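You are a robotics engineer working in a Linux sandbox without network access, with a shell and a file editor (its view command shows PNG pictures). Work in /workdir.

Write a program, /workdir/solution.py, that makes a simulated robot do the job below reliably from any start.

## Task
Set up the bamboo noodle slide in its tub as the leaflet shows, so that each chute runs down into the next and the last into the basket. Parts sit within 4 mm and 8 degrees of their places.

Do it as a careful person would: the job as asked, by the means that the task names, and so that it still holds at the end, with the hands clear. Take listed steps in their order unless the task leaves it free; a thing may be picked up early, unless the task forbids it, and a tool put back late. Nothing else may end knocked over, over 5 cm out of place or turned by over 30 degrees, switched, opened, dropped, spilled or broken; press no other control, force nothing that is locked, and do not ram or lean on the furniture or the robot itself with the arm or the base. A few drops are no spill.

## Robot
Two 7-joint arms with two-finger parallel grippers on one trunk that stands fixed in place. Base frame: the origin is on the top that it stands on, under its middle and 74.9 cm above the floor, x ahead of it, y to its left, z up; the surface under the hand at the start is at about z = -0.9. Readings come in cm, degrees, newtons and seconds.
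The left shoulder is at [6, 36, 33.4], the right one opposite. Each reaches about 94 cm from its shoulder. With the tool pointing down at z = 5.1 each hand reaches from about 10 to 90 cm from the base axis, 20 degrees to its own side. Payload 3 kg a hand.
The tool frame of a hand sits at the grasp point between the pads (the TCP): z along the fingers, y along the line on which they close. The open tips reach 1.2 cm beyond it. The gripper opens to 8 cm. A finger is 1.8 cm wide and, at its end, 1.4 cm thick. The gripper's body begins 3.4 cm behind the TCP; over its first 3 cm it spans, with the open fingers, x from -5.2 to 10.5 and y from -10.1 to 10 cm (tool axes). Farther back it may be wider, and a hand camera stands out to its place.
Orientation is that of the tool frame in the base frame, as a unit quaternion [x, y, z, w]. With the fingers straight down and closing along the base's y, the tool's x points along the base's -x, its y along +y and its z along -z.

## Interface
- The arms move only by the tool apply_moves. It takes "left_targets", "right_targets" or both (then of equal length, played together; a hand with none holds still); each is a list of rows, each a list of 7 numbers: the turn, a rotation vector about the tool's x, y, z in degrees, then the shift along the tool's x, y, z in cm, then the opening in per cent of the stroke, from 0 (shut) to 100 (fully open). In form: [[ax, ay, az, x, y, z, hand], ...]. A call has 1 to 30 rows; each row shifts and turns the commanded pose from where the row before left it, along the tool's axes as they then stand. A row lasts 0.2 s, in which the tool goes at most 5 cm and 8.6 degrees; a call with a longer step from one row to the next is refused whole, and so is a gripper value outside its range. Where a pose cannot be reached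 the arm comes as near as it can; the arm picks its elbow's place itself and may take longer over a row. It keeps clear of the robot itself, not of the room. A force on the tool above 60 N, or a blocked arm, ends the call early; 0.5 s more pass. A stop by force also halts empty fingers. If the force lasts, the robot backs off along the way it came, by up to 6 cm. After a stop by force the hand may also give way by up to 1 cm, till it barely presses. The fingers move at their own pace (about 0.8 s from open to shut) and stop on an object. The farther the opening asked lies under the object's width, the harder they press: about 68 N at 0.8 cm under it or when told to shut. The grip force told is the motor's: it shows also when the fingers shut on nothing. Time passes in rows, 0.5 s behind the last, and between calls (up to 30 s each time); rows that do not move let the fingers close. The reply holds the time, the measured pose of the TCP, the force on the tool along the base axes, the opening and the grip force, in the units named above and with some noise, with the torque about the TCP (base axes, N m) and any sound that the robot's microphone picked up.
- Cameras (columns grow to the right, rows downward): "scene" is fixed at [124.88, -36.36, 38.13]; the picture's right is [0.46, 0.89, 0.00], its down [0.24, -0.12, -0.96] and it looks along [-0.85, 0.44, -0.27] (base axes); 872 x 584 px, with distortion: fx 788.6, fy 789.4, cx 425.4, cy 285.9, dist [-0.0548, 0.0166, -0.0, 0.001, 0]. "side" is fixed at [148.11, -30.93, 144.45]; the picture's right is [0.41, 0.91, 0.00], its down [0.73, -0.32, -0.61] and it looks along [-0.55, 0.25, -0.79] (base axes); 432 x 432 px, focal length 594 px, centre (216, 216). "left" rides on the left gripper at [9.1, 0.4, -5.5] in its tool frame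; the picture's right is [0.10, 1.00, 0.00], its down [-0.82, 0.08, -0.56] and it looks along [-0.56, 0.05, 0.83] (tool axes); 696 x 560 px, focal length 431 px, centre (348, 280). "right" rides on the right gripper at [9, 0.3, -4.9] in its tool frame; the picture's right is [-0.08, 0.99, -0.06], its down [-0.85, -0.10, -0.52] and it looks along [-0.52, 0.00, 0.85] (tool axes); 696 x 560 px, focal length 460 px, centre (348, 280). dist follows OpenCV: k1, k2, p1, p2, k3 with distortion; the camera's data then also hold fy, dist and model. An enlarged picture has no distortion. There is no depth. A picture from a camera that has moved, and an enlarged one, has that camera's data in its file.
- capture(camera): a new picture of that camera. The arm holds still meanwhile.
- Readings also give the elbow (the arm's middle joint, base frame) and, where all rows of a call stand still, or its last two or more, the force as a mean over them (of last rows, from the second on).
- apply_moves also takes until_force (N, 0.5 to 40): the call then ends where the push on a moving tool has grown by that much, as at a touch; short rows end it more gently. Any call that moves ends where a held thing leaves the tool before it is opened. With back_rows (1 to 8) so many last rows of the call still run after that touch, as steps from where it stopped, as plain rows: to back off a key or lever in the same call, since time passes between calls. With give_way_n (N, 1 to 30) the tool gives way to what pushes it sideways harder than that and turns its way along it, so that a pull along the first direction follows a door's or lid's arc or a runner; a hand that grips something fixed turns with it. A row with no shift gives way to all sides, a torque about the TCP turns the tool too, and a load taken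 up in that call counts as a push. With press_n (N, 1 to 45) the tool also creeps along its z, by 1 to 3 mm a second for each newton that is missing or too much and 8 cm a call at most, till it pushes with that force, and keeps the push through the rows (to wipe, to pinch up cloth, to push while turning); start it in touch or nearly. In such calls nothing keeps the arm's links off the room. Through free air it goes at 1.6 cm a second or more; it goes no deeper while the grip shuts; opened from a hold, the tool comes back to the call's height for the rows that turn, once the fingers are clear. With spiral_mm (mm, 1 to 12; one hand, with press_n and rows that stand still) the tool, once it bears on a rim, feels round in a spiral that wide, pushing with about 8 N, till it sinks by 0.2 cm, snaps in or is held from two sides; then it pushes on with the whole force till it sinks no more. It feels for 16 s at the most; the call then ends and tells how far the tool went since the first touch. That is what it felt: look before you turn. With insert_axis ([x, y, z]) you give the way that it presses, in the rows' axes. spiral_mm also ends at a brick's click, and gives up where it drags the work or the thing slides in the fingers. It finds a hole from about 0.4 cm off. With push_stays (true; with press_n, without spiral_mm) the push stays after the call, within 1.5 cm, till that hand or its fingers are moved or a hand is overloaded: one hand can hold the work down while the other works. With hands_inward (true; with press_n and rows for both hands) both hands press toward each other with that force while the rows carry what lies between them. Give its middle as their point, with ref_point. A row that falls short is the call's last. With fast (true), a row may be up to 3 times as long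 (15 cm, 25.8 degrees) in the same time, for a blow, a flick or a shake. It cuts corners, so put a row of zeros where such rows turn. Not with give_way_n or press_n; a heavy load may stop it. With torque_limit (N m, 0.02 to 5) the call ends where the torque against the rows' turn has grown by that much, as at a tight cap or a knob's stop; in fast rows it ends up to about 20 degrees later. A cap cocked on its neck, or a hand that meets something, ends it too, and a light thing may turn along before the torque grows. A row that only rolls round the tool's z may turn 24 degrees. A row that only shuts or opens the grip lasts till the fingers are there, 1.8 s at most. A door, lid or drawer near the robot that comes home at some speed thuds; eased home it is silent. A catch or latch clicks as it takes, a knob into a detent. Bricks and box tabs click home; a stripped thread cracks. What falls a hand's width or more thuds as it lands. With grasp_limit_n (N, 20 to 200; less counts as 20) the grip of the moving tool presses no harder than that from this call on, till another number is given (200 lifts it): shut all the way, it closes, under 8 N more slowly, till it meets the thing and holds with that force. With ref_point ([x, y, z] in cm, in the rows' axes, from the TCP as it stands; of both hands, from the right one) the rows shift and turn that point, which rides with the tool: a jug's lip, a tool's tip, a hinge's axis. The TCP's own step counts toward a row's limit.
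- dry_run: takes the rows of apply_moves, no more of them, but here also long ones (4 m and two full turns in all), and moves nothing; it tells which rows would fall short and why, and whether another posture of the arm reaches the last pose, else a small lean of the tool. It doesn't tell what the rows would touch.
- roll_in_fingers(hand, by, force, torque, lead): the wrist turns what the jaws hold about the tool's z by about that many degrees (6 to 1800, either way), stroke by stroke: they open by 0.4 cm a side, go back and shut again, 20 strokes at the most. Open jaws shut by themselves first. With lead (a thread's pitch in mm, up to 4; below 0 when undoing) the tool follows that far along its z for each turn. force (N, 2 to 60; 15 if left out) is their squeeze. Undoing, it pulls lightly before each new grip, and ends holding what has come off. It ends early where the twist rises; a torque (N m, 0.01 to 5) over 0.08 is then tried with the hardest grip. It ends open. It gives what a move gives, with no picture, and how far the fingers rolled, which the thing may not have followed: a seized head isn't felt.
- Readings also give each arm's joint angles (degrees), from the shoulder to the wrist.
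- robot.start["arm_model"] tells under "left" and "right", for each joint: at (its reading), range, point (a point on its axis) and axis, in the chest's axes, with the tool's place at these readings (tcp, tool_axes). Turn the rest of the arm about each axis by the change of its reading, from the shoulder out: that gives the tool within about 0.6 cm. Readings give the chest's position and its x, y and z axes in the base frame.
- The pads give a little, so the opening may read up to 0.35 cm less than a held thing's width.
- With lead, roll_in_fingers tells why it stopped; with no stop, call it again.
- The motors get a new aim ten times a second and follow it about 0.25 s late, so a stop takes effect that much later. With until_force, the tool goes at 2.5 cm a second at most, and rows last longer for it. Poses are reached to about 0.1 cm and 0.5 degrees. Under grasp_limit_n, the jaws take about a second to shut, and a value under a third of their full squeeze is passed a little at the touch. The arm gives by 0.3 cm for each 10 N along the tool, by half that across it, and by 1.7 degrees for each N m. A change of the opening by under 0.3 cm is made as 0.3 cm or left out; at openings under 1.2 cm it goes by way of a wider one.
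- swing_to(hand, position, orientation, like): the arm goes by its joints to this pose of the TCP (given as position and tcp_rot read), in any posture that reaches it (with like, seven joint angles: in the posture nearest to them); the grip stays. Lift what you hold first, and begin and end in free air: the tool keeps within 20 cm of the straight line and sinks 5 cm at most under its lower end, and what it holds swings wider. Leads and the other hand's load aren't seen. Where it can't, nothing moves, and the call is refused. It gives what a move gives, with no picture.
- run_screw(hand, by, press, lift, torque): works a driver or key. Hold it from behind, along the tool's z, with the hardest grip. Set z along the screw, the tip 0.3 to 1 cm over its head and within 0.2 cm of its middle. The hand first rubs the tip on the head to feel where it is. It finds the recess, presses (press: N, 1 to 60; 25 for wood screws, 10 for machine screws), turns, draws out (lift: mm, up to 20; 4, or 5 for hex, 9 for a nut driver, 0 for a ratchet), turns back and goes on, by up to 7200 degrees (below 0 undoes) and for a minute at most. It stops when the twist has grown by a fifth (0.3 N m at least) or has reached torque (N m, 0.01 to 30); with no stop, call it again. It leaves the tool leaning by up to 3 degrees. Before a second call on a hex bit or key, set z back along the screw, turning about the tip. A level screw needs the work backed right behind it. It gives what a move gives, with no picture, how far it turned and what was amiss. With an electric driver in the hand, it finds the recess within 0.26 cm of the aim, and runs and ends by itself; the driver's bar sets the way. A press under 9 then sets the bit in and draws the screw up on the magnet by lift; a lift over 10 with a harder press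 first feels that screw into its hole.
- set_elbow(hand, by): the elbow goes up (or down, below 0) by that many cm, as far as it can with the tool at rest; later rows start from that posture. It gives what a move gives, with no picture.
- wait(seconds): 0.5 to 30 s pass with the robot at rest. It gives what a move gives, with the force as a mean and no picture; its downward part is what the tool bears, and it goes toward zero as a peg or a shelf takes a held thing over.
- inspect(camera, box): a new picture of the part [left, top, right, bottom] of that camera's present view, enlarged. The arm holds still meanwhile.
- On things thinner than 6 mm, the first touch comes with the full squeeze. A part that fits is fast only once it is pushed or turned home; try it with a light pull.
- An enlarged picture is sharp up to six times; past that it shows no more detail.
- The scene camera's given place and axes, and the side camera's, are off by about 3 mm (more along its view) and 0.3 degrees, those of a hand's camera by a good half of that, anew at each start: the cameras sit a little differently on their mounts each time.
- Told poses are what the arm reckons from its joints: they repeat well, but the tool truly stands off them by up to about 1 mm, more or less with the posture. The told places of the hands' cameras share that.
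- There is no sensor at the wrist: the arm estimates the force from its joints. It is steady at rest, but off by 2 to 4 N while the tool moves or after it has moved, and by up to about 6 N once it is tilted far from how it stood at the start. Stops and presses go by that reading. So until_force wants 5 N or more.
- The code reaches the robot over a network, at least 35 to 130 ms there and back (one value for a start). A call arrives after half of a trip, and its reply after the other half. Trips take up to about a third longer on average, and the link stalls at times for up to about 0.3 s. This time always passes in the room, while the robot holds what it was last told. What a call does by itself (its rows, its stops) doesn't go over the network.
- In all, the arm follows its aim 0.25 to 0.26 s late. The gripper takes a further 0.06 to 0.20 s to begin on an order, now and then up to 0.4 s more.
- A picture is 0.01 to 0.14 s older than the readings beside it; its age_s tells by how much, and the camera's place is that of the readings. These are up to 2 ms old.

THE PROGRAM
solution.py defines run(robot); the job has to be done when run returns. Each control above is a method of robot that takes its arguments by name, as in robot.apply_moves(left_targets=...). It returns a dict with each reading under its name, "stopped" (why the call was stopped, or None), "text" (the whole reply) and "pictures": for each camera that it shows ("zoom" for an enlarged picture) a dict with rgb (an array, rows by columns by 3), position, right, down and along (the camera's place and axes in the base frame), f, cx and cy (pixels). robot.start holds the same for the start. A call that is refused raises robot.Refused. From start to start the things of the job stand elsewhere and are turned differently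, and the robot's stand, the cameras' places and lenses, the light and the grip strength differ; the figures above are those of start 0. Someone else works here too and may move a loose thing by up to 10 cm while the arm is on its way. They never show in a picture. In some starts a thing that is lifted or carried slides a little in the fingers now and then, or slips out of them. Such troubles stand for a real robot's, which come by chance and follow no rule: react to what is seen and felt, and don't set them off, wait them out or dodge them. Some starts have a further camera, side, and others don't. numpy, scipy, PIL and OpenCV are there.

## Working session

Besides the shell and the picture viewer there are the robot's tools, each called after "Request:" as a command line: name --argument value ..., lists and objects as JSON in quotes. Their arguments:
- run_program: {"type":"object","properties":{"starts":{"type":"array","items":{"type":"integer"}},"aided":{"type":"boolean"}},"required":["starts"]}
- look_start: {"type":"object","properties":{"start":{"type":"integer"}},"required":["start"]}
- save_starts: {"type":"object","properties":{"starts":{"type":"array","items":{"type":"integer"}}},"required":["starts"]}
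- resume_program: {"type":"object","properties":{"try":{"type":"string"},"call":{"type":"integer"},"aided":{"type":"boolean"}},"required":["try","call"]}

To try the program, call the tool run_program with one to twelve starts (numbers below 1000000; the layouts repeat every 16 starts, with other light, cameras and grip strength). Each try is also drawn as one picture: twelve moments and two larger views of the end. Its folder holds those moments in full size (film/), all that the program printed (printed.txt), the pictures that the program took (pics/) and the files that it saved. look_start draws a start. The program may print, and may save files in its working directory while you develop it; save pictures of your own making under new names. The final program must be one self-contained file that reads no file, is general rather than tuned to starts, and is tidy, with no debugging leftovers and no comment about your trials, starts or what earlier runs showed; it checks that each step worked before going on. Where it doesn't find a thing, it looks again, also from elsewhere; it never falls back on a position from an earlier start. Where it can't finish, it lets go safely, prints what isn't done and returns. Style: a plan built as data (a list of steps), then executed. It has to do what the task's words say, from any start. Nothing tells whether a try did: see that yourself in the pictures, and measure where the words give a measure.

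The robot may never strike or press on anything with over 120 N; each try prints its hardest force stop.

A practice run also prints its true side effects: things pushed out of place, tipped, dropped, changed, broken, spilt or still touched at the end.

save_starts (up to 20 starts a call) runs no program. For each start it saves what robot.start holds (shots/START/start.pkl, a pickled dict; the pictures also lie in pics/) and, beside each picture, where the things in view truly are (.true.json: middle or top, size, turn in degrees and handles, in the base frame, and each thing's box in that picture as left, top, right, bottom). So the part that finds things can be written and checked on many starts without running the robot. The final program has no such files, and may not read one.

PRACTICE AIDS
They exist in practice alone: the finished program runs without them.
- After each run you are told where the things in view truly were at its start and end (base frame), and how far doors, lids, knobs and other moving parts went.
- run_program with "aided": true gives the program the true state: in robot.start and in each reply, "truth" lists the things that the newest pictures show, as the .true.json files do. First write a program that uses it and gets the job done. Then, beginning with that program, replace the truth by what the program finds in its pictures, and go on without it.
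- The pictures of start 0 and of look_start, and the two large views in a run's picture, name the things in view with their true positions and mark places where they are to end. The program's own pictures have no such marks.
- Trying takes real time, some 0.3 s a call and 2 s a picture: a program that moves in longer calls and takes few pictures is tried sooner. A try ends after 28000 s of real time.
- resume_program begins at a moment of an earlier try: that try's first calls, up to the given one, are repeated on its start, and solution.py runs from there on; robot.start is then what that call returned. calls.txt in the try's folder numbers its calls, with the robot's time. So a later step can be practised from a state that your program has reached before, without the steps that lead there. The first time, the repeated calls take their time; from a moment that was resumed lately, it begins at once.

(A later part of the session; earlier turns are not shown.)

View /workdir/tmp/m.jpg

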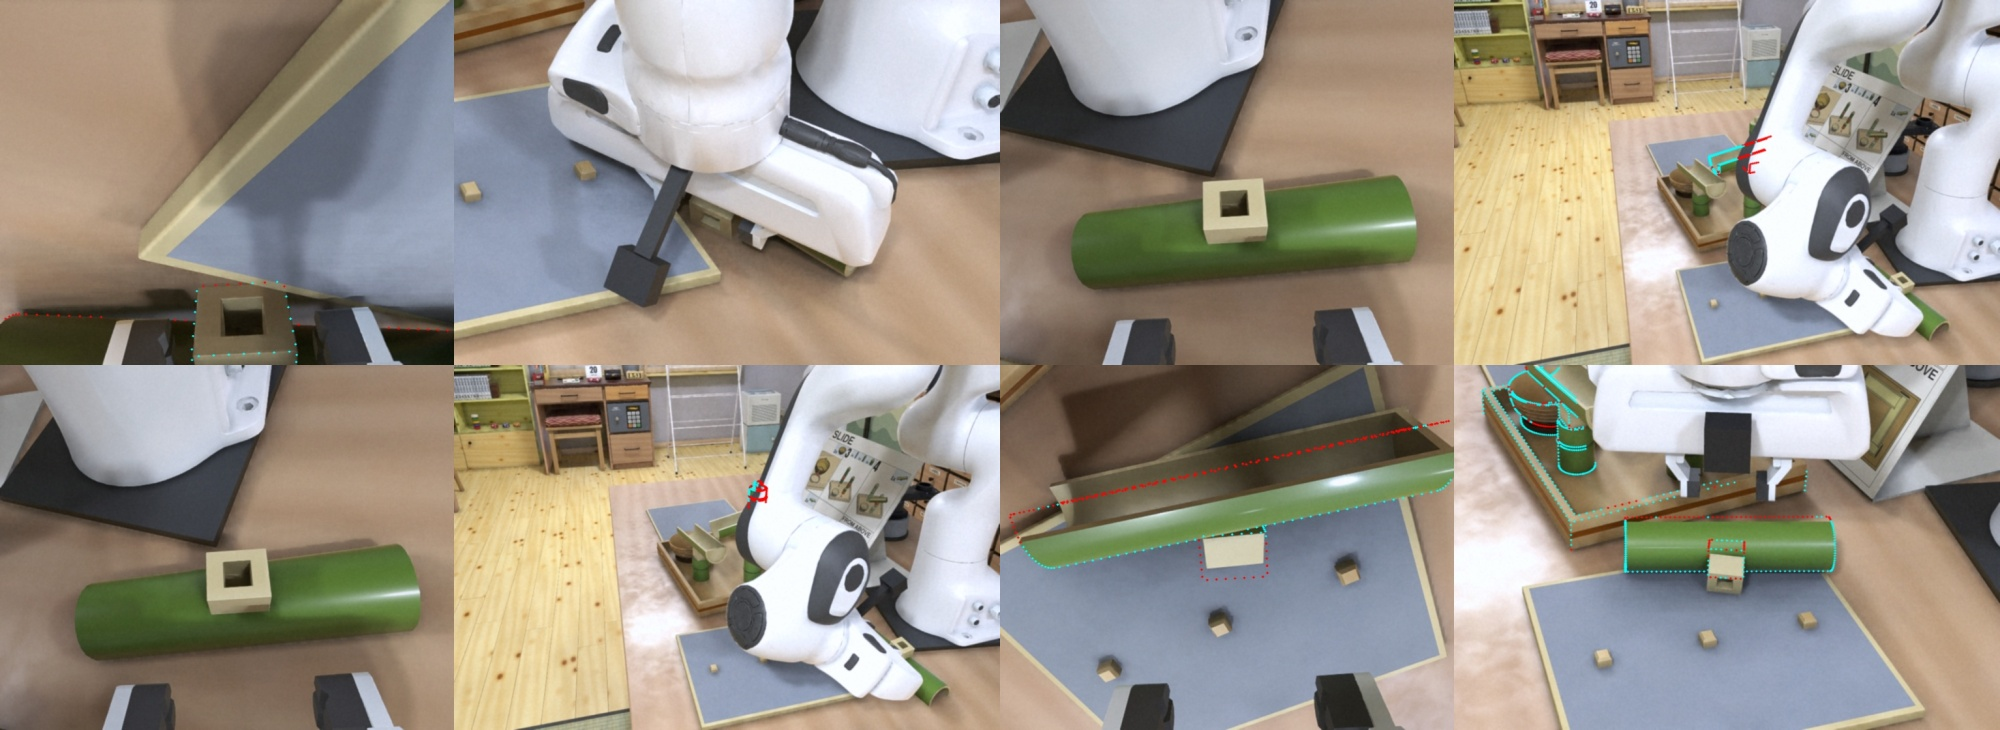

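```bash
cd /workdir && wc -l src/*.py && cat build.sh && cat src/70_task.py
```

```text
   96 src/00_head.py
  156 src/10_mesh.py
   80 src/20_parts.py
  250 src/30_fit.py
  174 src/40_search.py
  316 src/50_motion.py
   73 src/55_grips.py
  186 src/60_scene.py
  277 src/70_task.py
 1608 total
#!/bin/bash
# build.sh [final] [extra files]
cd /workdir
if [ "$1" = final ]; then cat src/*.py | grep -v '# DEBUG' > solution.py; else cat src/*.py dev/debug.py "$@" > solution.py; fi
python3 -c "import solution" && wc -l solution.py
# ---------------------------------------------------------------- moving a part

HOVER = shift(z=2.2)
GRIP_FORCE = 45
USUAL_STRAIN = 1.5
# How a part is offered to its peg: as the peg is seen, then turned a little, then round about there.
NUDGES = [turn("z", yaw) for yaw in (0, 0, 4, -4, 8, -8, 13, -13)] + [shift(*way) for way in circle(0.22, 0, 5)]


@dataclass
class Transfer:
    part: Thing
    start: np.ndarray
    hand: Hand
    number: int     # of the grip, among those of the part
    grip: Grip


def transfers(scene, jobs, seating):
    """Yields the ways to do one of the jobs (a part, its pose, the poses it may go to), the easiest first."""
    queue, order, obstacles = [], itertools.count(), functools.cache(scene.obstacles)
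    for part, start, goals in jobs:
        for (number, grip), hand in itertools.product(enumerate(grips(part.at(start))), scene.hands):
            if (grip.firm or not seating) and start[2] @ grip.T[:, 2] < -0.4:
                queue.append((grip.cost, next(order), [[start], goals], Transfer(part, start, hand, number, grip)))
    heapq.heapify(queue)
    while queue:
        cost, _, ends, way = heapq.heappop(queue)
        if not ends:
            way.cost = cost + 3  # DEBUG
            yield way
            continue
        strains = [way.hand.strain(T @ way.grip.T, way.grip.opening, obstacles(way.hand, way.part)) for T in ends[0]]
        if min(strains, default=np.inf) < np.inf:
            heapq.heappush(queue, (cost + min(strains) - USUAL_STRAIN, next(order), ends[1:], way))


def reach_for(scene, parts, goals, seating):
    """Brings a hand in front of the part that is easiest to take to a goal. Returns hand, part and grip, or None."""
    for way in itertools.islice(transfers(scene, [(part, part.T, goals) for part in parts], seating), 25):
        hand, part = way.hand, way.part
        tool, hand.opening = part.T @ way.grip.T, way.grip.opening
        if poses := hand.route(tool @ APPROACH, scene.obstacles(hand), line(tool @ APPROACH, tool)):
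            print("   reach", hand.name, part.kind, part.middle.round(1), "cost %.1f" % way.cost, "grip", way.number, way.grip.T[:3, 3].round(1), "lean %.0f" % angle(tool[:3, 2], -UP), "open %.1f" % way.grip.opening, "" if seating else "STOPOVER")  # DEBUG
            hand.follow(poses)
            views = scene.look_closely(hand, part)
            scene.check_unmoved(scene.things, views[:1] + scene.far_views(scene.tub.middle, 55))
            grip = grips(part)[way.number]
            if apart(part.T @ grip.T, tool)[0] > 0.5 and \
                    hand.strain(part.T @ grip.T, grip.opening, scene.obstacles(hand, part)) == np.inf:
                raise Trouble(f"the {part.name} has shifted")
            return hand, part, grip
        print("   no route", hand.name, way.number, round(way.cost, 1))  # DEBUG
    return None


def pick_up(scene, hand, part, grip):
    tool = part.T @ grip.T
    hand.settle(tool @ APPROACH, (0, 0, 0))
    if hand.feel_to(tool, force=10):
        raise Trouble(f"the hand met something on its way to the {part.name}")
    views = [scene.hand_view(hand)] + scene.far_views(part.middle, 15)
    score = judge(part, views, scene.things)  # DEBUG
    if best_fit([part.at(part.T)], views, [thing for thing in scene.things if thing is not part], FINE).score < 0.3:
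        debug("gone", scene, views, [part])  # DEBUG
        raise Trouble(f"the {part.name} is not between the fingers")
    hand.set_fingers(0, grasp_limit_n=GRIP_FORCE)
    print("   gripped", hand.width, round(grip.width, 2), "score %.2f" % score, "miss", (hand.tool - tool)[:3, 3].round(2))  # DEBUG
    if hand.width < 0.1 or abs(hand.width - grip.width) > 0.5:
        hand.set_fingers(grip.opening)
        raise Trouble(f"the fingers missed the {part.name}")
    hand.load, hand.grip = part.at(inverse(hand.tool) @ part.T), grip
    scene.parts.remove(part)
    scene.seated = {step: seated for step, seated in scene.seated.items() if seated is not part}
    hand.follow(line(hand.aim, shift(z=3) @ hand.aim, 0.6))


def carry_to(scene, hand, goals):
    """Carries the load to just above the easiest of the goals, and returns that goal."""
    obstacles, held, goals = scene.obstacles(hand), inverse(hand.load.T), np.reshape(goals, (-1, 4, 4))
    strains = [hand.strain(tool, hand.grip.opening, obstacles) + np.dot(apart(tool, hand.aim), (1 / 25, 1 / 200))
               for tool in goals @ held]
    for k in np.argsort(strains)[:10]:
        tool = goals[k] @ held
        if strains[k] < np.inf and (poses := hand.route(HOVER @ tool, obstacles, [tool] + line(tool, tool @ APPROACH))):
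            print("   carry strain %.1f" % strains[k], "rows", len(poses), "top %.0f" % max(T[2, 3] for T in poses))  # DEBUG
            hand.follow(poses + poses[-1:])
            return goals[k]
    raise Trouble(f"there is no free way for the {hand.load.name}")


def measure_load(scene, hand):
    """Sees how the load sits in the fingers, in which it may have slid or swung. Returns it as it is in the room."""
    if not hand.holding:
        raise Trouble(f"the {hand.load.name} has slipped out")
    part = hand.carried
    slips = [shift(z=1), turn("y", 9), turn("y", -9)]
    scene.look_closely(hand, part, [hand.tool @ slip @ hand.load.T for slip in slips])
    D = inverse(hand.tool) @ part.T @ inverse(hand.load.T)  # DEBUG
    print("      in hand moved", D[:3, 3].round(2), np.degrees(spin_of(D)).round(1))  # DEBUG
    hand.load.T = inverse(hand.tool) @ part.T
    return part


def lower(hand, tool):
    """Lowers the load by feel. If it sticks when it is already over its peg, it gets a firmer push."""
    hand.settle(HOVER @ tool, hand.load.T[:3, 3])
    if hand.feel_to(shift(z=-0.15) @ tool, 0.25, 6) and 0.25 < (hand.tool - tool)[2, 3] < 1.1 * hand.load.size:
        print("   sticks at", (hand.tool - tool)[2, 3])  # DEBUG
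        hand.feel_to(shift(z=(tool - hand.aim)[2, 3] - 0.5) @ hand.aim, 0.2, 16)


def set_down(scene, hand, places):
    """Lowers the load into one of the places (tub's frame), lets go once it is seen to sit there, and looks again."""
    place = inverse(scene.tub.T) @ carry_to(scene, hand, scene.tub.T @ places)
    for nudge in NUDGES:
        part, goal = measure_load(scene, hand), scene.tub.T @ place
        print("   at", (part.T - goal)[:3, 3].round(2), "deg %.1f" % apart(part.T, goal)[1])  # DEBUG
        if misfit(part, [goal]) < 0.9:
            break
        if part.T[2, 3] < goal[2, 3] + 1.7:
            hand.follow(line(hand.aim, shift(z=(HOVER @ goal - part.T)[2, 3]) @ hand.aim, 0.6))
        if np.greater(apart(HOVER @ goal @ inverse(hand.load.T), hand.aim), (1.2, 8.0)).any():
            place = inverse(scene.tub.T) @ carry_to(scene, hand, scene.tub.T @ places)
        else:
            lower(hand, goal @ nudge @ inverse(hand.load.T))
            print("   touched", (hand.tool @ hand.load.T - goal)[:3, 3].round(2), hand.reply[hand.name + "_ft_force"])  # DEBUG
    else:
        raise Trouble(f"the {part.name} doesn't go down into its place")
    part = let_go(scene, hand)
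    scene.look_closely(hand, part, [righted(part).T])
    print("   left at", (part.T - scene.tub.T @ place)[:3, 3].round(2), "deg %.1f" % apart(part.T, goal)[1])  # DEBUG


def let_go(scene, hand):
    scene.parts.append(hand.carried)
    hand.load = None
    hand.set_fingers(hand.grip.opening)
    hand.follow(line(hand.aim, hand.aim @ APPROACH, 1.0))
    return scene.parts[-1]


def free_poses(scene, part, attitudes):
    """Poses in which the part can rest on a board or on the table between the things, with room all round."""
    table = scene.tub.T[2, 3]
    points = np.concatenate([thing.cloud for thing in scene.things + scene.boards if thing is not part])
    points, heights = points[:, :2], points[:, 2] - table
    anything, raised = cKDTree(points), cKDTree(points[heights > BOARD + 0.1])
    steps = cKDTree(points[(heights > 0.1) & (np.abs(heights - BOARD) > 0.1)])
    grid = FIRST_CELL + np.argwhere(np.ones(CELLS)[::5, ::5]) * 5 * CELL
    hull = cv2.convexHull(np.float32(points))
    inside, room = np.array([cv2.pointPolygonTest(hull, tuple(spot), True) for spot in grid]), steps.query(grid)[0]
    merit = np.minimum(room, 11) + np.minimum(inside, 15) / 3 - np.linalg.norm(grid - part.middle[:2], axis=1) / 15
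    grid, poses = grid[np.argsort(-merit)][(np.minimum(inside, room) > 4)[np.argsort(-merit)]], []
    for _ in range(min(4, len(grid))):
        spot, grid = grid[0], grid[np.argsort(np.linalg.norm(grid - grid[0], axis=1) < 12, kind="stable")]
        floor, taken = (table + BOARD, raised) if anything.query(spot)[0] < 1 else (table, anything)
        laid = [resting(part.at(turn("z", yaw) @ T), *spot, floor) for T in attitudes for yaw in range(0, 360, 30)]
        poses += [thing.T for thing in laid if taken.query(thing.cloud[::5, :2])[0].min() > 2]
    return poses


def stopovers(scene, part):
    """Yields lists of poses to set a part down in for a new grip: upright, else lying so that it can be stood up."""
    yield free_poses(scene, part, [righted(part, min(part.tilt, SELF_RIGHTING.get(part.kind, 0))).T])
    jobs = [(part, T, [righted(part.at(T), SELF_RIGHTING.get(part.kind, 0)).T])
            for T in free_poses(scene, part, ON_ITS_SIDE[part.kind])]
    yield list({id(way.start): way.start for way in itertools.islice(transfers(scene, jobs, False), 24)}.values())
    yield free_poses(scene, part, HALF_TURNED.get(part.kind, []))


def work_on(scene, step):
    """Seats the step's part. If no grip allows that, it moves the part, or else what is in the way, so that one does.

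    Parts that have fallen into the tub or beside it come first.
    """
    loose = [part for part in scene.parts if part not in scene.slide]
    strays = [part for part in loose if scene.in_tub(part, 7 * (part.tilt > 30))]
    parts = strays or [part for part in loose if part.kind == step.kind]
    if not parts:
        raise Trouble("its part is not to be seen")
    in_the_way = [other for other in loose if other not in parts and np.linalg.norm(other.middle - parts[0].middle) < 18]
    in_the_way += scene.slide[1:][-1:] if strays else []
    options = itertools.chain(
        [([part for part in parts if part.kind == step.kind], step.seats(scene, parts[0]), True)],
        (([part], poses, False) for part in parts + in_the_way for poses in stopovers(scene, part)))
    for some, goals, seating in options:
        places = [inverse(scene.tub.T) @ goal for goal in goals]
        if goals and (found := reach_for(scene, some, goals, seating)):
            pick_up(scene, *found)
            set_down(scene, found[0], places)
            scene.park(found[0])
            return
    raise Trouble(f"no hand can get at the {parts[0].name}")


def withdraw(scene, hand):
    """Gets a hand clear after a mishap. What it still holds is first set down in a free spot."""
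    hand.mishaps.append(hand.aim)
    if hand.load:
        hand.follow([hand.aim] * 5)    # fingers that have lost their hold shut meanwhile
    if hand.holding:
        hand.feel_to(shift(z=3) @ hand.aim)
        try:
            carry_to(scene, hand, free_poses(scene, hand.carried, [pose(), *ON_ITS_SIDE[hand.load.kind]]))
        except Trouble as trouble:
            if not hand.holding:
                raise
            print(f"The {hand.load.name} is let down where it is: {trouble}.")
        hand.feel_to(shift(z=scene.tub.T[2, 3] - hand.carried.corners[:, 2].min()) @ hand.aim, force=6)
        let_go(scene, hand)
    elif hand.opening == 0 and hand.width > 0.1:
        hand.set_fingers(hand.width + 1)
    room = functools.partial(scene.obstacles(hand).hand_room, opening=hand.width)
    dropped, hand.load = hand.load, None
    if room(hand.aim) < 2 or dropped and hand.aim[2, 3] < 28:
        hand.feel_to(max(hand.aim @ APPROACH, shift(z=7) @ hand.aim, key=room), force=15)
    scene.park(hand)


# ---------------------------------------------------------------- the plan

@dataclass(frozen=True)
class Step:
    words: str
    kind: str           # the part
    place: tuple        # x and y in the tub
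    turns: int          # in how many ways round the part may sit
    yaw: float = 0.0    # which way it points in the tub
    post: str = ""      # the post that it sits on

    def seats(self, scene, part):
        """The poses in which the part is in its place."""
        tub = scene.tub
        places = [tub.outward((*self.place, TUB_FLOOR))]
        if self.post:
            places = [post.outward(UP * SHOULDER[self.post]) for post in scene.slide if post.kind == self.post]
        yaw = heading((part if self.kind == "basket" else tub).T[:3, 0]) + self.yaw
        return [shift(*place) @ turn("z", yaw + 360 * k / self.turns) for place in places for k in range(self.turns)]


PLAN = [Step("basket into the ring", "basket", RING, 18),
        Step("tall post onto its peg", "tall", PEGS["tall"], 4),
        Step("medium post onto its peg", "medium", PEGS["medium"], 4),
        Step("short post onto its peg", "short", PEGS["short"], 4),
        Step("chute onto the short post, running into the basket", "chute", PEGS["short"], 1, 180, "short"),
        Step("chute onto the medium post, running into the low chute", "chute", PEGS["medium"], 1, -90, "medium"),
        Step("chute onto the tall post, running into the middle chute", "chute", PEGS["tall"], 1, 0, "tall")]
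SPARE_ROUNDS = 16


def run(robot):
    scene, known = Scene(robot), False
    for _ in range(len(PLAN) + SPARE_ROUNDS):
        try:
            if not known:
                for hand in scene.hands if scene.tub else ():
                    withdraw(scene, hand)
                scene.survey(PLAN)
            step = next((step for step in PLAN if step not in scene.seated), None)
            if step is None:
                scene.check_unmoved(scene.slide, scene.far_views(scene.tub.middle + 8 * UP, 24))
                print("The slide is set up.")
                return
            print(f"Next: {step.words}.")
            work_on(scene, step)
            scene.take_stock(PLAN)
            known = True
        except (Trouble, robot.Refused) as trouble:
            print(f"Looking again: {trouble}.")
            known = False
    for hand in scene.hands:
        try:
            withdraw(scene, hand)
        except (Trouble, robot.Refused) as trouble:
            print(f"The {hand.name} hand can't get clear: {trouble}.")
    print("Not done:", "; ".join(step.words for step in PLAN if step not in scene.seated) or "the last check")
```

```bash
cd /workdir && cat src/60_scene.py
```

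```text
# ---------------------------------------------------------------- what the robot knows of the table

# Where the left hand's camera looks (x, y), and the tool's yaw and pitch for it; the right hand mirrors this.
OVERVIEW = [(50, -5, -45, 12), (48, 3, 45, 28), (48, 12, 125, 10), (52, 34, 120, 14), (44, 40, 45, 30), (46, 36, -45, 14)]
OUTSKIRTS = [(26, 52, -45, 5), (32, 56, 45, 15), (64, 52, 45, 25), (68, 30, -45, 15), (68, 5, 45, 25), (32, 22, 125, 5)]


class Scene:
    def __init__(self, robot):
        self.robot = robot
        self.hands = [Hand(robot, name) for name in ("left", "right")]
        self.camera = Camera("scene")
        self.tub = self.leaflet = self.trim = None
        self.parts = []     # all but the one in a hand
        self.seated = {}    # the part that sits in the place of each step that is done
        self.boards = []
        self.alarms = []    # where things stood that seemed to have moved

    @property
    def things(self):
        return [thing for thing in (self.tub, self.leaflet, *self.parts) if thing]

    @property
    def slide(self):
        return [self.tub, *self.seated.values()]

    def obstacles(self, hand, without=None):
        other, = (each for each in self.hands if each is not hand)
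        things = [*self.things, *self.boards, hand.stand, other.stand, *other.body()]
        return Obstacles([thing for thing in things if thing is not without], self.tub.T[2, 3] if self.tub else 0.0)

    def park(self, hand):
        if apart(hand.aim, hand.home)[0] > 1:
            hand.travel(hand.home, self.obstacles(hand))
            hand.straighten()

    def view(self, picture, holder=None):
        """The picture of a hand's camera, or else of the scene camera."""
        blinds = [thing for hand in self.hands for thing in hand.body(hand is holder)]
        if holder:
            return View(picture, holder.camera, blinds, holder.arm.slopes(holder.joints, picture["position"]))
        return View(picture, self.camera, blinds)

    def hand_view(self, hand):
        return self.view(self.robot.capture(camera=hand.name)["pictures"][hand.name], hand)

    def far_views(self, middle, radius):
        """The scene camera's enlarged picture of a ball, if it shows some of it."""
        whole = View(self.robot.start["pictures"]["scene"], self.camera)
        pixel, depth = whole.project(middle)
        box = np.clip(pixel + np.outer([-1, 1], [1, 0.8]) * radius * whole.f / depth, 0, whole.extent).astype(int)
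        if np.min(box[1] - box[0]) < 40:
            return []
        return [self.view(self.robot.inspect(camera="scene", box=box.ravel().tolist())["pictures"]["zoom"])]

    def look_around(self, places):
        views = []
        for hand in self.hands:
            obstacles, hand.opening = self.obstacles(hand), 2.0
            for x, y, yaw, pitch in places:
                target = np.array([x, y * hand.side + 4, 2.0])
                tool = hand.view_pose(target, 52, hand.arm.easy_yaw(target) + yaw * hand.side, pitch)
                if poses := hand.route(tool, obstacles):
                    hand.follow(poses)
                    views.append(self.hand_view(hand))
            self.park(hand)
        return views

    def calibrate(self, things, views, reaches):
        """Fits the errors of all cameras along with the poses and the size of these things."""
        cameras = [self.camera] + [hand.camera for hand in self.hands]
        fit(things, views, self.things, reaches, cameras, rigid=False, resize=True)
        self.trim = self.camera.errors

    def find_fixtures(self, close, far):
        """Finds the tub and the leaflet. The first time, the one calibrates the cameras and the other their colours."""
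        tub, views = find_tub(close, self.tub, self.parts), close + far
        if not self.tub:
            self.calibrate([tub], views, COARSE + FINE)
        leaflet = find_leaflet(views, self.leaflet, tub, self.parts)
        if min(judge(tub, close, self.parts), leaflet.score) < LIKELY:
            return False
        if not self.tub:
            balance_white(leaflet, views)
            self.tub = tub
        self.move_slide(tub.T)
        self.leaflet = leaflet
        return True

    def move_slide(self, T):
        change = T @ inverse(self.tub.T)
        for thing in self.slide:
            thing.T = change @ thing.T

    def in_tub(self, part, margin=0.0):
        return np.all(np.abs(self.tub.inward(part.middle)[:2]) - margin < TUB)

    def still_seated(self, views):
        """The seated parts that are seen to sit as they were left, and the posts that such chutes hide."""
        kept = {}
        for step, part in reversed(self.seated.items()):
            seen, others = part.at(part.T), [thing for thing in self.things if thing is not part]
            if any(upper.post == part.kind for upper in kept) or \
                    refit(seen, views, others) > LIKELY and misfit(seen, [part.T]) < 1:
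                kept[step] = part
        return list(kept.values())

    def survey(self, plan):
        """Finds everything afresh with both hands' cameras, looking farther out if something is missing."""
        for hand in self.hands:
            self.park(hand)
        close = []
        for places in (OVERVIEW, OUTSKIRTS):
            close += self.look_around(places)
            far = self.far_views(np.array([45, 4, 8]), 62)
            if found := self.find_fixtures(close, far):
                hints, known = self.parts, self.still_seated(close + far)
                self.parts = find_parts(close, far, self.tub, self.leaflet, known, hints)
                if not hints:
                    self.calibrate([self.tub, *self.parts], close + far, COARSE[1:] + FINE)
                if len(self.boards) < 2:
                    self.boards = find_boards(close, self.tub.T[2, 3], self.parts)
                self.take_stock(plan)
                debug("survey", self, close + far, self.things)  # DEBUG
                if len(self.parts) == KIT.total():
                    return
        if not found:
            raise Trouble("the tub and the leaflet are not to be seen")

    def take_stock(self, plan):
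        """Works out which steps are done. A part that was seated before gets the whole tolerance."""
        before, self.seated = self.seated, {}
        for step in plan:
            for part in self.parts:
                if part.kind == step.kind and misfit(part, step.seats(self, part)) < (1.0 if step in before else 0.8):
                    self.seated[step] = part

    def check_unmoved(self, things, views, blinds=()):
        """Raises Trouble if a thing is in plain view but not in its place, unless it was found there again before."""
        for thing in things:
            others = [other for other in (*self.things, *blinds) if other is not thing]
            clear = [trace.view for trace in traces(thing, views, others) if trace.share > 0.45]
            if clear and all(np.linalg.norm(thing.middle - place) > 0.6 for place in self.alarms):
                found = best_fit(copies([thing]), clear, others, (0.4,) + FINE)
                print(f"      unmoved {thing.kind} {found.score:.2f}", end="\n" if thing is things[-1] else "")  # DEBUG
                if found.score < 0.33:
                    debug("moved", self, views, [found])  # DEBUG
                    self.alarms.append(thing.middle)
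                    raise Trouble(f"the {thing.name} is no longer where it was")

    def measure_slide(self, views, part):
        """Finds the tub again, which shifts easily, and trims the scene camera to agree with the hand's."""
        self.camera.errors, others = self.trim, [part, self.leaflet, *self.parts]
        stay, *aside = jogged(self.tub)
        fit([stay], views, others, (0.4,) + FINE)
        best = best_fit(aside, views, others, COARSE + FINE[2:])
        if best.score > judge(stay, views, others) + 0.04 and abs(best.T - stay.T)[2, 3] < 0.2:
            print("      tub jumps", (best.T - self.tub.T)[:3, 3], best.score, stay.score)  # DEBUG
            self.move_slide(best.T)
        fit(self.slide, views, others, (0.4,) + FINE, [self.camera])
        self.check_unmoved([self.tub], views, [part])

    def look_closely(self, hand, part, guesses=()):
        """Measures a part from the hand and from afar. In the tub, the slide is measured in the same pictures."""
        views = [self.hand_view(hand)]
        if self.in_tub(part):
            views += self.far_views((part.middle + self.tub.middle) / 2 + UP, 22)
            self.measure_slide(views, part)
        else:
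            views += self.far_views(part.middle, 19)
        score = refit(part, views, self.things, guesses, tenon_shows=not hand.load)
        debug("close", self, views, [part] + [t for t in self.slide if t is not part])  # DEBUG
        if score < LIKELY:
            raise Trouble(f"the {part.name} is not where it should be")
        return views


def misfit(part, seats):
    """How far the part is from the nearest of the seats, as a share of the 4 mm and 8 degrees allowed.

    The turn of a round part doesn't count: a post that is down on its square peg can't be turned wrongly.
    """
    seats = [seat if part.kind == "chute" else twisted_like(seat, part.T) for seat in seats]
    return min((np.max(np.divide(apart(part.T, seat), (0.4, 8.0))) for seat in seats), default=np.inf)
```

```bash
cd /workdir && cat src/50_motion.py src/55_grips.py
```

```text
# ---------------------------------------------------------------- the arm and the room it needs

# Boxes (low and high corner, tool axes): palm, its upper half, side box, camera, its back, its bracket, wrist, its pod.
HAND_BOXES = np.array([[[-2.3, -10.3, -7.0], [2.3, 10.3, -3.4]], [[-3.2, -10.6, -15.5], [3.2, 10.6, -7.0]],
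                       [[-5.3, -2.0, -8.6], [-2.0, 2.0, -4.2]], [[7.2, -2.4, -9.0], [11.0, 2.4, -3.8]],
                       [[11.0, -2.4, -9.0], [12.4, 2.4, -4.8]], [[3.0, -1.0, -11.0], [9.0, 1.2, -6.5]],
                       [[-5.0, -5.0, -26.0], [5.0, 5.0, -10.0]], [[2.0, -7.5, -19.5], [7.5, 7.5, -12.0]]])
# The arm's plate, foot and column, seen from its shoulder.
STAND_BOXES = np.array([[[-16, -11, -35], [10.5, 11, -33]], [[-16, -9.5, -33], [7.5, 9.5, -19]], [[-7, -7, -19], [7, 7, -6]]])
BODY_MARGIN = 0.5
FAR = 4.0
APPROACH = shift(z=-7.0)    # where the hand stops before a grip, and to where it backs off


def hand_boxes(opening):
    """The two finger tips, the two finger roots and the hand's body."""
    gap = opening / 2
    tip = np.array([[-0.9, gap, -1.0], [0.9, gap + 1.45, 1.05]])
    root = np.array([[-1.1, gap + 0.6, -3.6], [1.1, gap + 2.65, -1.2]])
    fingers = np.sort([box * [1, side, 1] for box in (tip, root) for side in (1, -1)], axis=1)
    return np.concatenate([fingers, HAND_BOXES])


def boxes_thing(boxes, T):
    faces = [face for low, high in boxes
             for face in block(*(high - low) * [0.5, 0.5, 1], at=shift(*(low + high)[:2] / 2, low[2]))]
    return Thing("robot", Shape(faces, 2.0), T)


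def hand_room(tool, opening, points, floor=-np.inf, body_margin=BODY_MARGIN):
    """The least distance of the hand from the points and the floor."""
    boxes = hand_boxes(opening)
    middles, halves = boxes.mean(1), (boxes[:, 1] - boxes[:, 0]) / 2
    room = carry(tool, middles)[:, 2] - halves @ np.abs(tool[2, :3]) - floor
    local = carry(inverse(tool), points)
    local = local[(local[:, 2] < 1 + FAR) & (np.abs(local[:, 1]) < 10 + FAR) & (np.abs(local[:, 0] - 3.5) < 9 + FAR)]
    if len(local):
        outside = np.maximum(np.abs(local - middles[:, None]) - halves[:, None], 0)
        room = np.minimum(room, np.sqrt(np.einsum("bpk,bpk->bp", outside, outside).min(1)))
    room[4:] -= body_margin
    return min(room.min(), FAR)


class Obstacles:
    """What the hand, its load and the arm have to keep off."""

    def __init__(self, things, floor):
        self.points, self.floor = np.concatenate([thing.cloud for thing in things]), floor
        self.tree = cKDTree(self.points)

    def hand_room(self, tool, opening):
        return hand_room(tool, opening, self.points, self.floor)

    def room(self, points, radius=0.0):
        distances = self.tree.query(points, distance_upper_bound=FAR + np.max(radius))[0]
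        return min(FAR, np.min(np.minimum(distances, points[:, 2] - self.floor) - radius))


def yaw_of(tool):
    """The yaw that the tool would have if it were swung straight down."""
    lean = unit(np.cross(-UP, tool[:3, 2])) * np.radians(angle(-UP, tool[:3, 2]))
    return heading(-spin(-lean) @ tool[:3, 0])


def tool_pose(position, yaw, pitch=0.0):
    return shift(*position) @ turn("z", yaw) @ DOWN @ turn("y", pitch)


def line(start, end, step=3.0, degrees=6.0):
    """Evenly spaced poses from start (left out) to end."""
    swing, way = spin_of(end @ inverse(start)), (end - start)[:3, 3]
    count = int(np.ceil(max(*np.divide(apart(start, end), (step, degrees)), 1)))
    return [pose(spin(t * swing) @ start[:3, :3], start[:3, 3] + t * way) for t in np.arange(1, count + 1) / count]


class Arm:
    """The kinematics of one arm."""

    def __init__(self, model, chest):
        self.zero, self.limits = np.array(model["at"]), np.array(model["range"])
        self.limits[3, 0] = 30.0    # the elbow stays bent
        self.points, self.axes = carry(chest, model["point"]), unit(np.array(model["axis"]) @ chest[:3, :3].T)
        self.tool = chest @ pose(np.array(model["tool_axes"]).T, model["tcp"])
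        self.shoulder = self.points[0]

    def forward(self, joints):
        """The tool's pose, and a point on each joint's axis and that axis."""
        rotation, offset, points, axes = np.eye(3), np.zeros(3), np.empty((7, 3)), np.empty((7, 3))
        for k, change in enumerate(np.radians(joints - self.zero)):
            points[k], axes[k] = rotation @ self.points[k] + offset, rotation @ self.axes[k]
            rotation = rotation @ spin(self.axes[k] * change)
            offset = points[k] - rotation @ self.points[k]
        return pose(rotation, offset) @ self.tool, points, axes

    def slopes(self, joints, point):
        """How the tool turns, and how this point of it shifts, with each joint."""
        _, points, axes = self.forward(joints)
        return np.c_[axes, np.cross(axes, point - points)]

    def solve(self, joints, goal, rounds, free=np.ones(7)):
        """Moves the free joints as little as can be to bring the tool to the goal; None if it doesn't get there."""
        for _ in range(rounds):
            tool, points, axes = self.forward(joints)
            miss = np.r_[(goal[:3, 3] - tool[:3, 3]) / 100, cv2.Rodrigues(goal[:3, :3] @ tool[:3, :3].T)[0][:, 0]]
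            if np.abs(miss).max() < 2e-3:
                return joints
            slope = np.r_[np.cross(axes, tool[:3, 3] - points).T / 100, axes.T] * free
            change = np.degrees(slope.T @ np.linalg.solve(slope @ slope.T + 1e-5 * np.eye(6), miss))
            joints = joints + change / max(1.0, np.abs(change).max() / 25)
        return None

    def posture(self, goal):
        """The joints that reach the goal with the elbow up, or None."""
        joints = np.array([self.axes[0, 2] * heading(goal[:3, 3] - self.shoulder), 15, 0, 120, 0, 45, 0])
        joints[6] = self.axes[6, 2] * wrap(yaw_of(goal) - yaw_of(self.forward(joints)[0]))
        joints = self.solve(joints, goal, 14, np.arange(7) != 2)
        if joints is not None:
            joints[6] = self.limits[6].mean() + wrap(joints[6] - self.limits[6].mean())
        return joints

    def slack(self, joints):
        """How far the joints are from their limits."""
        return -1.0 if joints is None else min((joints - self.limits[:, 0]).min(), (self.limits[:, 1] - joints).min())

    def easy_yaw(self, position):
        """The yaw that leaves the last joint in the middle of its range."""
        return heading(np.asarray(position) - self.shoulder) + self.axes[6, 2] * self.limits[6].mean()

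    def balls(self, joints):
        """Middles and radius of balls that cover the elbow, the forearm and the wrist."""
        _, points, axes = self.forward(joints)
        return np.r_[np.linspace(points[3], points[5], 6), points[2:3], points[5] + np.outer([-5, 5], axes[5])], 7.0


class Hand:
    """One arm with its gripper: makes its moves and checks that they were made."""

    def __init__(self, robot, name):
        self.robot, self.name, self.reply = robot, name, robot.start
        chest = pose(np.array(robot.start["chest axes"]).T, robot.start["chest position"])
        self.arm, self.camera = Arm(robot.start["arm_model"][name], chest), Camera(name)
        self.side = np.sign(self.arm.shoulder[1])
        self.home = tool_pose(self.arm.shoulder + [26, 23 * self.side, 8], 30 * self.side)
        self.eye = inverse(self.tool) @ camera_pose(robot.start["pictures"][name])
        self.aim, self.opening = self.tool, 8.0
        self.load = self.grip = None    # the thing in the fingers, posed in the tool's frame, and how it is held
        self.mishaps = []               # tool poses at which something went wrong
        self.stand = boxes_thing(STAND_BOXES, shift(*self.arm.shoulder))

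    @property
    def tool(self):
        position = self.reply[self.name + "_position"]
        told = pose(Rotation.from_quat(self.reply[self.name + "_tcp_rot"]).as_matrix(), position)
        return nudged(told, self.camera.errors[6:] @ self.arm.slopes(self.joints, position), position)

    @property
    def joints(self):
        return np.array(self.reply[self.name + "_joint angles"], float)

    @property
    def width(self):
        return self.reply[self.name + "_gripper_width"]

    @property
    def holding(self):
        return bool(self.load) and self.width > max(0.1, self.grip.width - 0.6)

    @property
    def carried(self):
        """The load as it stands in the room."""
        return self.load.at(self.tool @ self.load.T)

    def body(self, fingers_only=False):
        """The hand, the forearm and the upper arm as things."""
        boxes = hand_boxes(self.width) + np.array([[-0.12], [0.12]])
        if fingers_only:
            return [boxes_thing(boxes[:5], self.tool)]
        things, points = [boxes_thing(boxes, self.tool)], self.arm.forward(self.joints)[1]
        for a, b in (points[[3, 5]], points[[0, 3]]):
            frame = pose(Rotation.align_vectors(b - a, UP)[0].as_matrix(), a)
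            things.append(boxes_thing(np.array([[[-7, -7, -7], [7, 7, np.linalg.norm(b - a) + 7]]]), frame))
        return things

    def follow(self, poses, **options):
        """Goes through the poses. Returns whether a touch (until_force) ended the move."""
        for first in range(0, len(poses), 30):
            rows = []
            for target in poses[first:first + 30]:
                step, self.aim = inverse(self.aim) @ target, target
                rows.append(np.r_[np.degrees(spin_of(step)), step[:3, 3], self.opening * 12.5].round(4).tolist())
            self.reply = self.robot.apply_moves(**{self.name + "_targets": rows}, **options)
            distance, degrees = apart(self.tool, self.aim)
            why = self.reply["stopped"]
            if why or distance > 0.8 or degrees > 3:
                self.aim = self.tool
                if why and "as much as was asked" in why:
                    return True
                raise Trouble(why or f"the {self.name} hand fell short of its aim")
        return False

    def feel_to(self, goal, step=0.5, force=8.0):
        """Goes straight to the goal, or till it touches something."""
        return self.follow(line(self.aim, goal, step, 2.0), until_force=force)

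    def settle(self, goal, point):
        """Goes to the goal, and edges on till this point of the tool's frame is where it should be."""
        self.follow(line(self.aim, goal, 0.7, 2.0) + [goal])
        for _ in range(3):
            miss = carry(goal, point) - carry(self.tool, point)
            print("      settle", miss.round(2))  # DEBUG
            if np.linalg.norm(miss) < 0.06:
                break
            self.aim = shift(*-0.6 * miss) @ self.aim
            self.follow([goal, goal])

    def set_fingers(self, opening, **options):
        self.opening = min(opening, 8.0)
        self.follow([self.aim], **options)

    def straighten(self):
        """Brings the elbow, which drifts from move to move, back up. Only for a tool in free air."""
        like = self.arm.posture(self.aim)
        if self.arm.slack(like) > 5 and np.abs(like - self.joints).max() > 15:
            try:
                self.reply = self.robot.swing_to(
                    hand=self.name, position=self.aim[:3, 3].tolist(),
                    orientation=Rotation.from_matrix(self.aim[:3, :3]).as_quat().tolist(), like=like.tolist())
            except self.robot.Refused:
                self.reply = self.robot.set_elbow(hand=self.name, by=15)
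            self.aim = self.tool

    def strain(self, tool, opening, obstacles):
        """How awkward it is to come in to this pose and to back off from it; infinite if it can't be done."""
        lean = angle(tool[:3, 2], -UP)
        if lean > 62 or (room := obstacles.hand_room(tool, opening)) < 0.15:
            return np.inf
        postures = [self.arm.posture(T) for T in (tool, tool @ APPROACH)]
        slack = min(map(self.arm.slack, postures))
        if slack < 6 or min(obstacles.room(*self.arm.balls(joints)) for joints in postures) < 0.5:
            return np.inf
        room = min(room, *(obstacles.hand_room(T, opening) for T in line(tool, tool @ APPROACH, 2.4)))
        if room < 0.15:
            return np.inf
        reach = np.linalg.norm(tool[:3, 3] - self.arm.shoulder)
        failures = sum(np.less(apart(tool, mishap), (9, 25)).all() for mishap in self.mishaps)
        return 1 / min(room, 2.5) + 20 / min(slack, 45) + (lean / 45) ** 2 + (reach / 85) ** 3 + 2 * failures ** 2

    def room(self, tool, obstacles):
        """The room that the hand and its load have at this pose."""
        room = obstacles.hand_room(tool, max(self.opening, self.width))
        return min(room, obstacles.room(carry(tool, self.load.cloud[::3]))) if self.load else room

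    def can_follow(self, poses, obstacles):
        """Whether the arm gets through the poses within its limits, clear of the room and of the robot."""
        joints = self.joints
        for tool in poses:
            joints = self.arm.solve(joints, tool, 5)
            if self.arm.slack(joints) < min(3.0, self.arm.slack(self.joints) - 0.5) or joints is None:
                return False
            if obstacles.room(*self.arm.balls(joints)) < 0:
                return False
        marks = [self.aim] + poses[::-(len(poses) // 30 + 1)][::-1]
        steps = [inverse(a) @ b for a, b in zip(marks, marks[1:])]
        rows = [np.r_[np.degrees(spin_of(step)), step[:3, 3], self.opening * 12.5].tolist() for step in steps]
        return "would fall short" not in self.robot.dry_run(**{self.name + "_targets": rows})["text"]

    def ramps(self, foot, joints, obstacles):
        """Ways up from a pose, straight or slanting: their cost, their poses, and the joints and room at the top."""
        room, slack = self.room(foot, obstacles), self.arm.slack(joints)
        snug, ramps = min(0.3, room - 0.15), [(0.0, [foot], joints, room)]
        outward = unit((foot[:3, 3] - self.arm.shoulder) * [1, 1, 0])
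        for slant in (0 * UP, outward, -outward, np.cross(UP, outward), np.cross(outward, UP)):
            cost, poses, upper = 0.0, [foot], joints
            for rise in range(2, min(38, int(56 - foot[2, 3])), 2):
                poses = poses + [shift(*rise * UP + (rise - 2) * slant) @ foot]
                upper, room = self.arm.solve(upper, poses[-1], 5), self.room(poses[-1], obstacles)
                if upper is None or self.arm.slack(upper) < min(4.0, slack) or room < snug:
                    break
                cost += 2 + 2 * slant.any() + 2 / max(room, 0.3)
                if rise in (4, 8, 14, 20, 28, 36):
                    ramps.append((cost, poses, upper, room))
        return ramps

    def route(self, goal, obstacles, beyond=()):
        """A way up, across and down to the goal, from which the poses beyond can be followed too; or None."""
        end, tries = self.arm.posture(goal), 0
        if self.arm.slack(end) < 0:
            return None
        pairs = itertools.product(self.ramps(self.aim, self.joints, obstacles), self.ramps(goal, end, obstacles))
        pairs = sorted(pairs, key=lambda pair: pair[0][0] + pair[1][0])
        for margin, ((_, up, first, room0), (_, down, last, room1)) in itertools.product((2.5, 1.0), pairs):
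            sweep = np.linspace(first, last, int(np.abs(last - first).max() / 10) + 2)[1:-1]
            if min(room0, room1) < margin or any(self.room(self.arm.forward(q)[0], obstacles) < margin for q in sweep):
                continue
            marks = [up[-1], *(self.arm.forward(q)[0] for q in sweep), down[-1]]
            across = [tool for a, b in zip(marks, marks[1:]) for tool in line(a, b, 2.0 if self.load else 3.0)]
            if all(self.room(tool, obstacles) >= margin for tool in across):
                poses = up + up[-1:] + across + down[::-1]
                if self.can_follow(poses + list(beyond), obstacles):
                    return poses
                if (tries := tries + 1) > 9:
                    break
        return None

    def travel(self, goal, obstacles):
        poses = self.route(goal, obstacles)
        if poses is None:
            raise Trouble(f"the {self.name} hand has no free way")
        self.follow(poses)

    def view_pose(self, target, distance, yaw, pitch):
        """The tool pose from which the hand's camera looks at the target."""
        eye = tool_pose((0, 0, 0), yaw, pitch) @ self.eye
        return tool_pose(target - distance * eye[:3, 2] - eye[:3, 3], yaw, pitch)


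# ---------------------------------------------------------------- ways to hold the parts

@dataclass
class Grip:
    T: np.ndarray       # the tool's pose in the part's frame
    width: float
    opening: float
    cost: float
    firm: bool = True   # good for seating the part, not only for moving it


def post_grips(height, size):
    width, top, length = 3.6 * size, height * size - 1.55, (height + 1.29) * size
    for yaw, spare in itertools.product(range(0, 360, 15), (2.4, 1.0)):
        for pitch in (0, 20, -20, 35, -35, 45, -45, 55, -55):           # by the top
            T = tool_pose(UP * top, yaw, pitch) @ shift(z=-0.35)
            yield Grip(T, width, width + spare, abs(pitch) / 20 + 1.5 / spare)
        pitches = (70, -70, 90, -90, 110, -110, 130, -130) if abs(wrap(yaw, 180)) < 35 else ()
        for pitch, back in itertools.product(pitches, (0.2, 0.7)):
            cost = 1.5 / spare + 5 * back - 1
            for z in np.arange(top, 1, -2):                             # from the side, when it lies
                T = tool_pose(UP * z, yaw, pitch) @ shift(z=-back)
                yield Grip(T, width, width + spare, cost + abs(z - height / 2) / 3, False)
            if abs(pitch) == 90 and length + spare < 8:                 # by its ends
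                T = tool_pose(UP * length / 2, yaw, pitch) @ shift(z=-back - 0.1) @ turn("z", 90)
                yield Grip(T, length, length + spare, cost + 2, False)


def basket_grips(size):
    for yaw in range(0, 360, 20):
        rim = turn("z", yaw) @ shift(0, 4.15 * size, 3.3 * size) @ turn("x", -20)
        for flip in (0, 180):    # by the rim, or by the foot
            yield Grip(rim @ turn("z", flip) @ DOWN, 0.4, 2.2, 0.0)
            yield Grip(turn("x", 180) @ tool_pose((0, 0, 0), yaw, 28) @ turn("z", flip), 6 * size, 8.0, 3.0, False)


def chute_grips(size):
    pipe = pose(PIPE[:3, :3], PIPE[:3, 3] * size)
    places, pitches = (2, 1, 0, -1, -2, 3.5, -3.5, 5, -5, 6.5, -6.5), (0, 15, -15, 30, -30, 42, -42)
    for flip, along, pitch in itertools.product((0, 180), places, pitches):
        cost, firm = abs(along - 2) / 5 + max(abs(along) - 2, 0) / 2 + abs(pitch) / 20, abs(along) < 6
        over = turn("z", flip) @ DOWN @ shift(x=along)
        for roll, spare in itertools.product((0, 180), (2.0, 0.9)):    # across the trough
            yield Grip(pipe @ turn("x", roll) @ over @ shift(z=0.1) @ turn("y", pitch),
                       4.4 * size, 4.4 * size + spare, cost + 1.5 / spare, firm)
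        for side in (1, -1):                                            # by one side wall
            yield Grip(pipe @ over @ shift(0, 1.97 * size * side, -0.1) @ turn("x", 9 * side) @ turn("y", pitch),
                       0.5, 1.4, cost + 4, firm)
    for flip in (90, -90):
        for roll in (0, 20, -20, 28, -28, 34, -34):                     # by the end wall
            T = pipe @ shift(-8.1 * size, 0, 0.15) @ turn("x", roll) @ turn("z", flip) @ DOWN
            yield Grip(T, 0.4, 2.0, 5, False)
        for roll, back, spare in itertools.product(range(90, 271, 10), (0.75, 1.3), (1.4, 0.8)):    # by the socket
            T = shift(z=0.25 * size) @ turn("x", roll) @ shift(z=back * np.sin(np.radians(roll)) ** 2)
            yield Grip(T @ turn("z", flip) @ DOWN, 2.8 * size, 2.8 * size + spare, 3 * back + 1.5 / spare, False)


@functools.cache
def kit_grips(kind, size):
    """The grips in which the hand keeps off the rest of the part."""
    maker = {"basket": basket_grips, "chute": chute_grips}.get(kind) or functools.partial(post_grips, SHOULDER[kind])
    cloud = Thing(kind, SHAPES[kind], pose(), size).cloud
    return [grip for grip in maker(size) if hand_room(grip.T, grip.opening, cloud, body_margin=0.1) > 0.1]


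def grips(part):
    """All grips for a part. Those of a round part are laid out by the room's axes, whatever its own turn."""
    if part.kind == "chute":
        return kit_grips(part.kind, part.size)
    first = turn("z", heading(part.T[2 if 20 < part.tilt < 160 else 0]))
    return [replace(grip, T=first @ grip.T) for grip in kit_grips(part.kind, part.size)]
```

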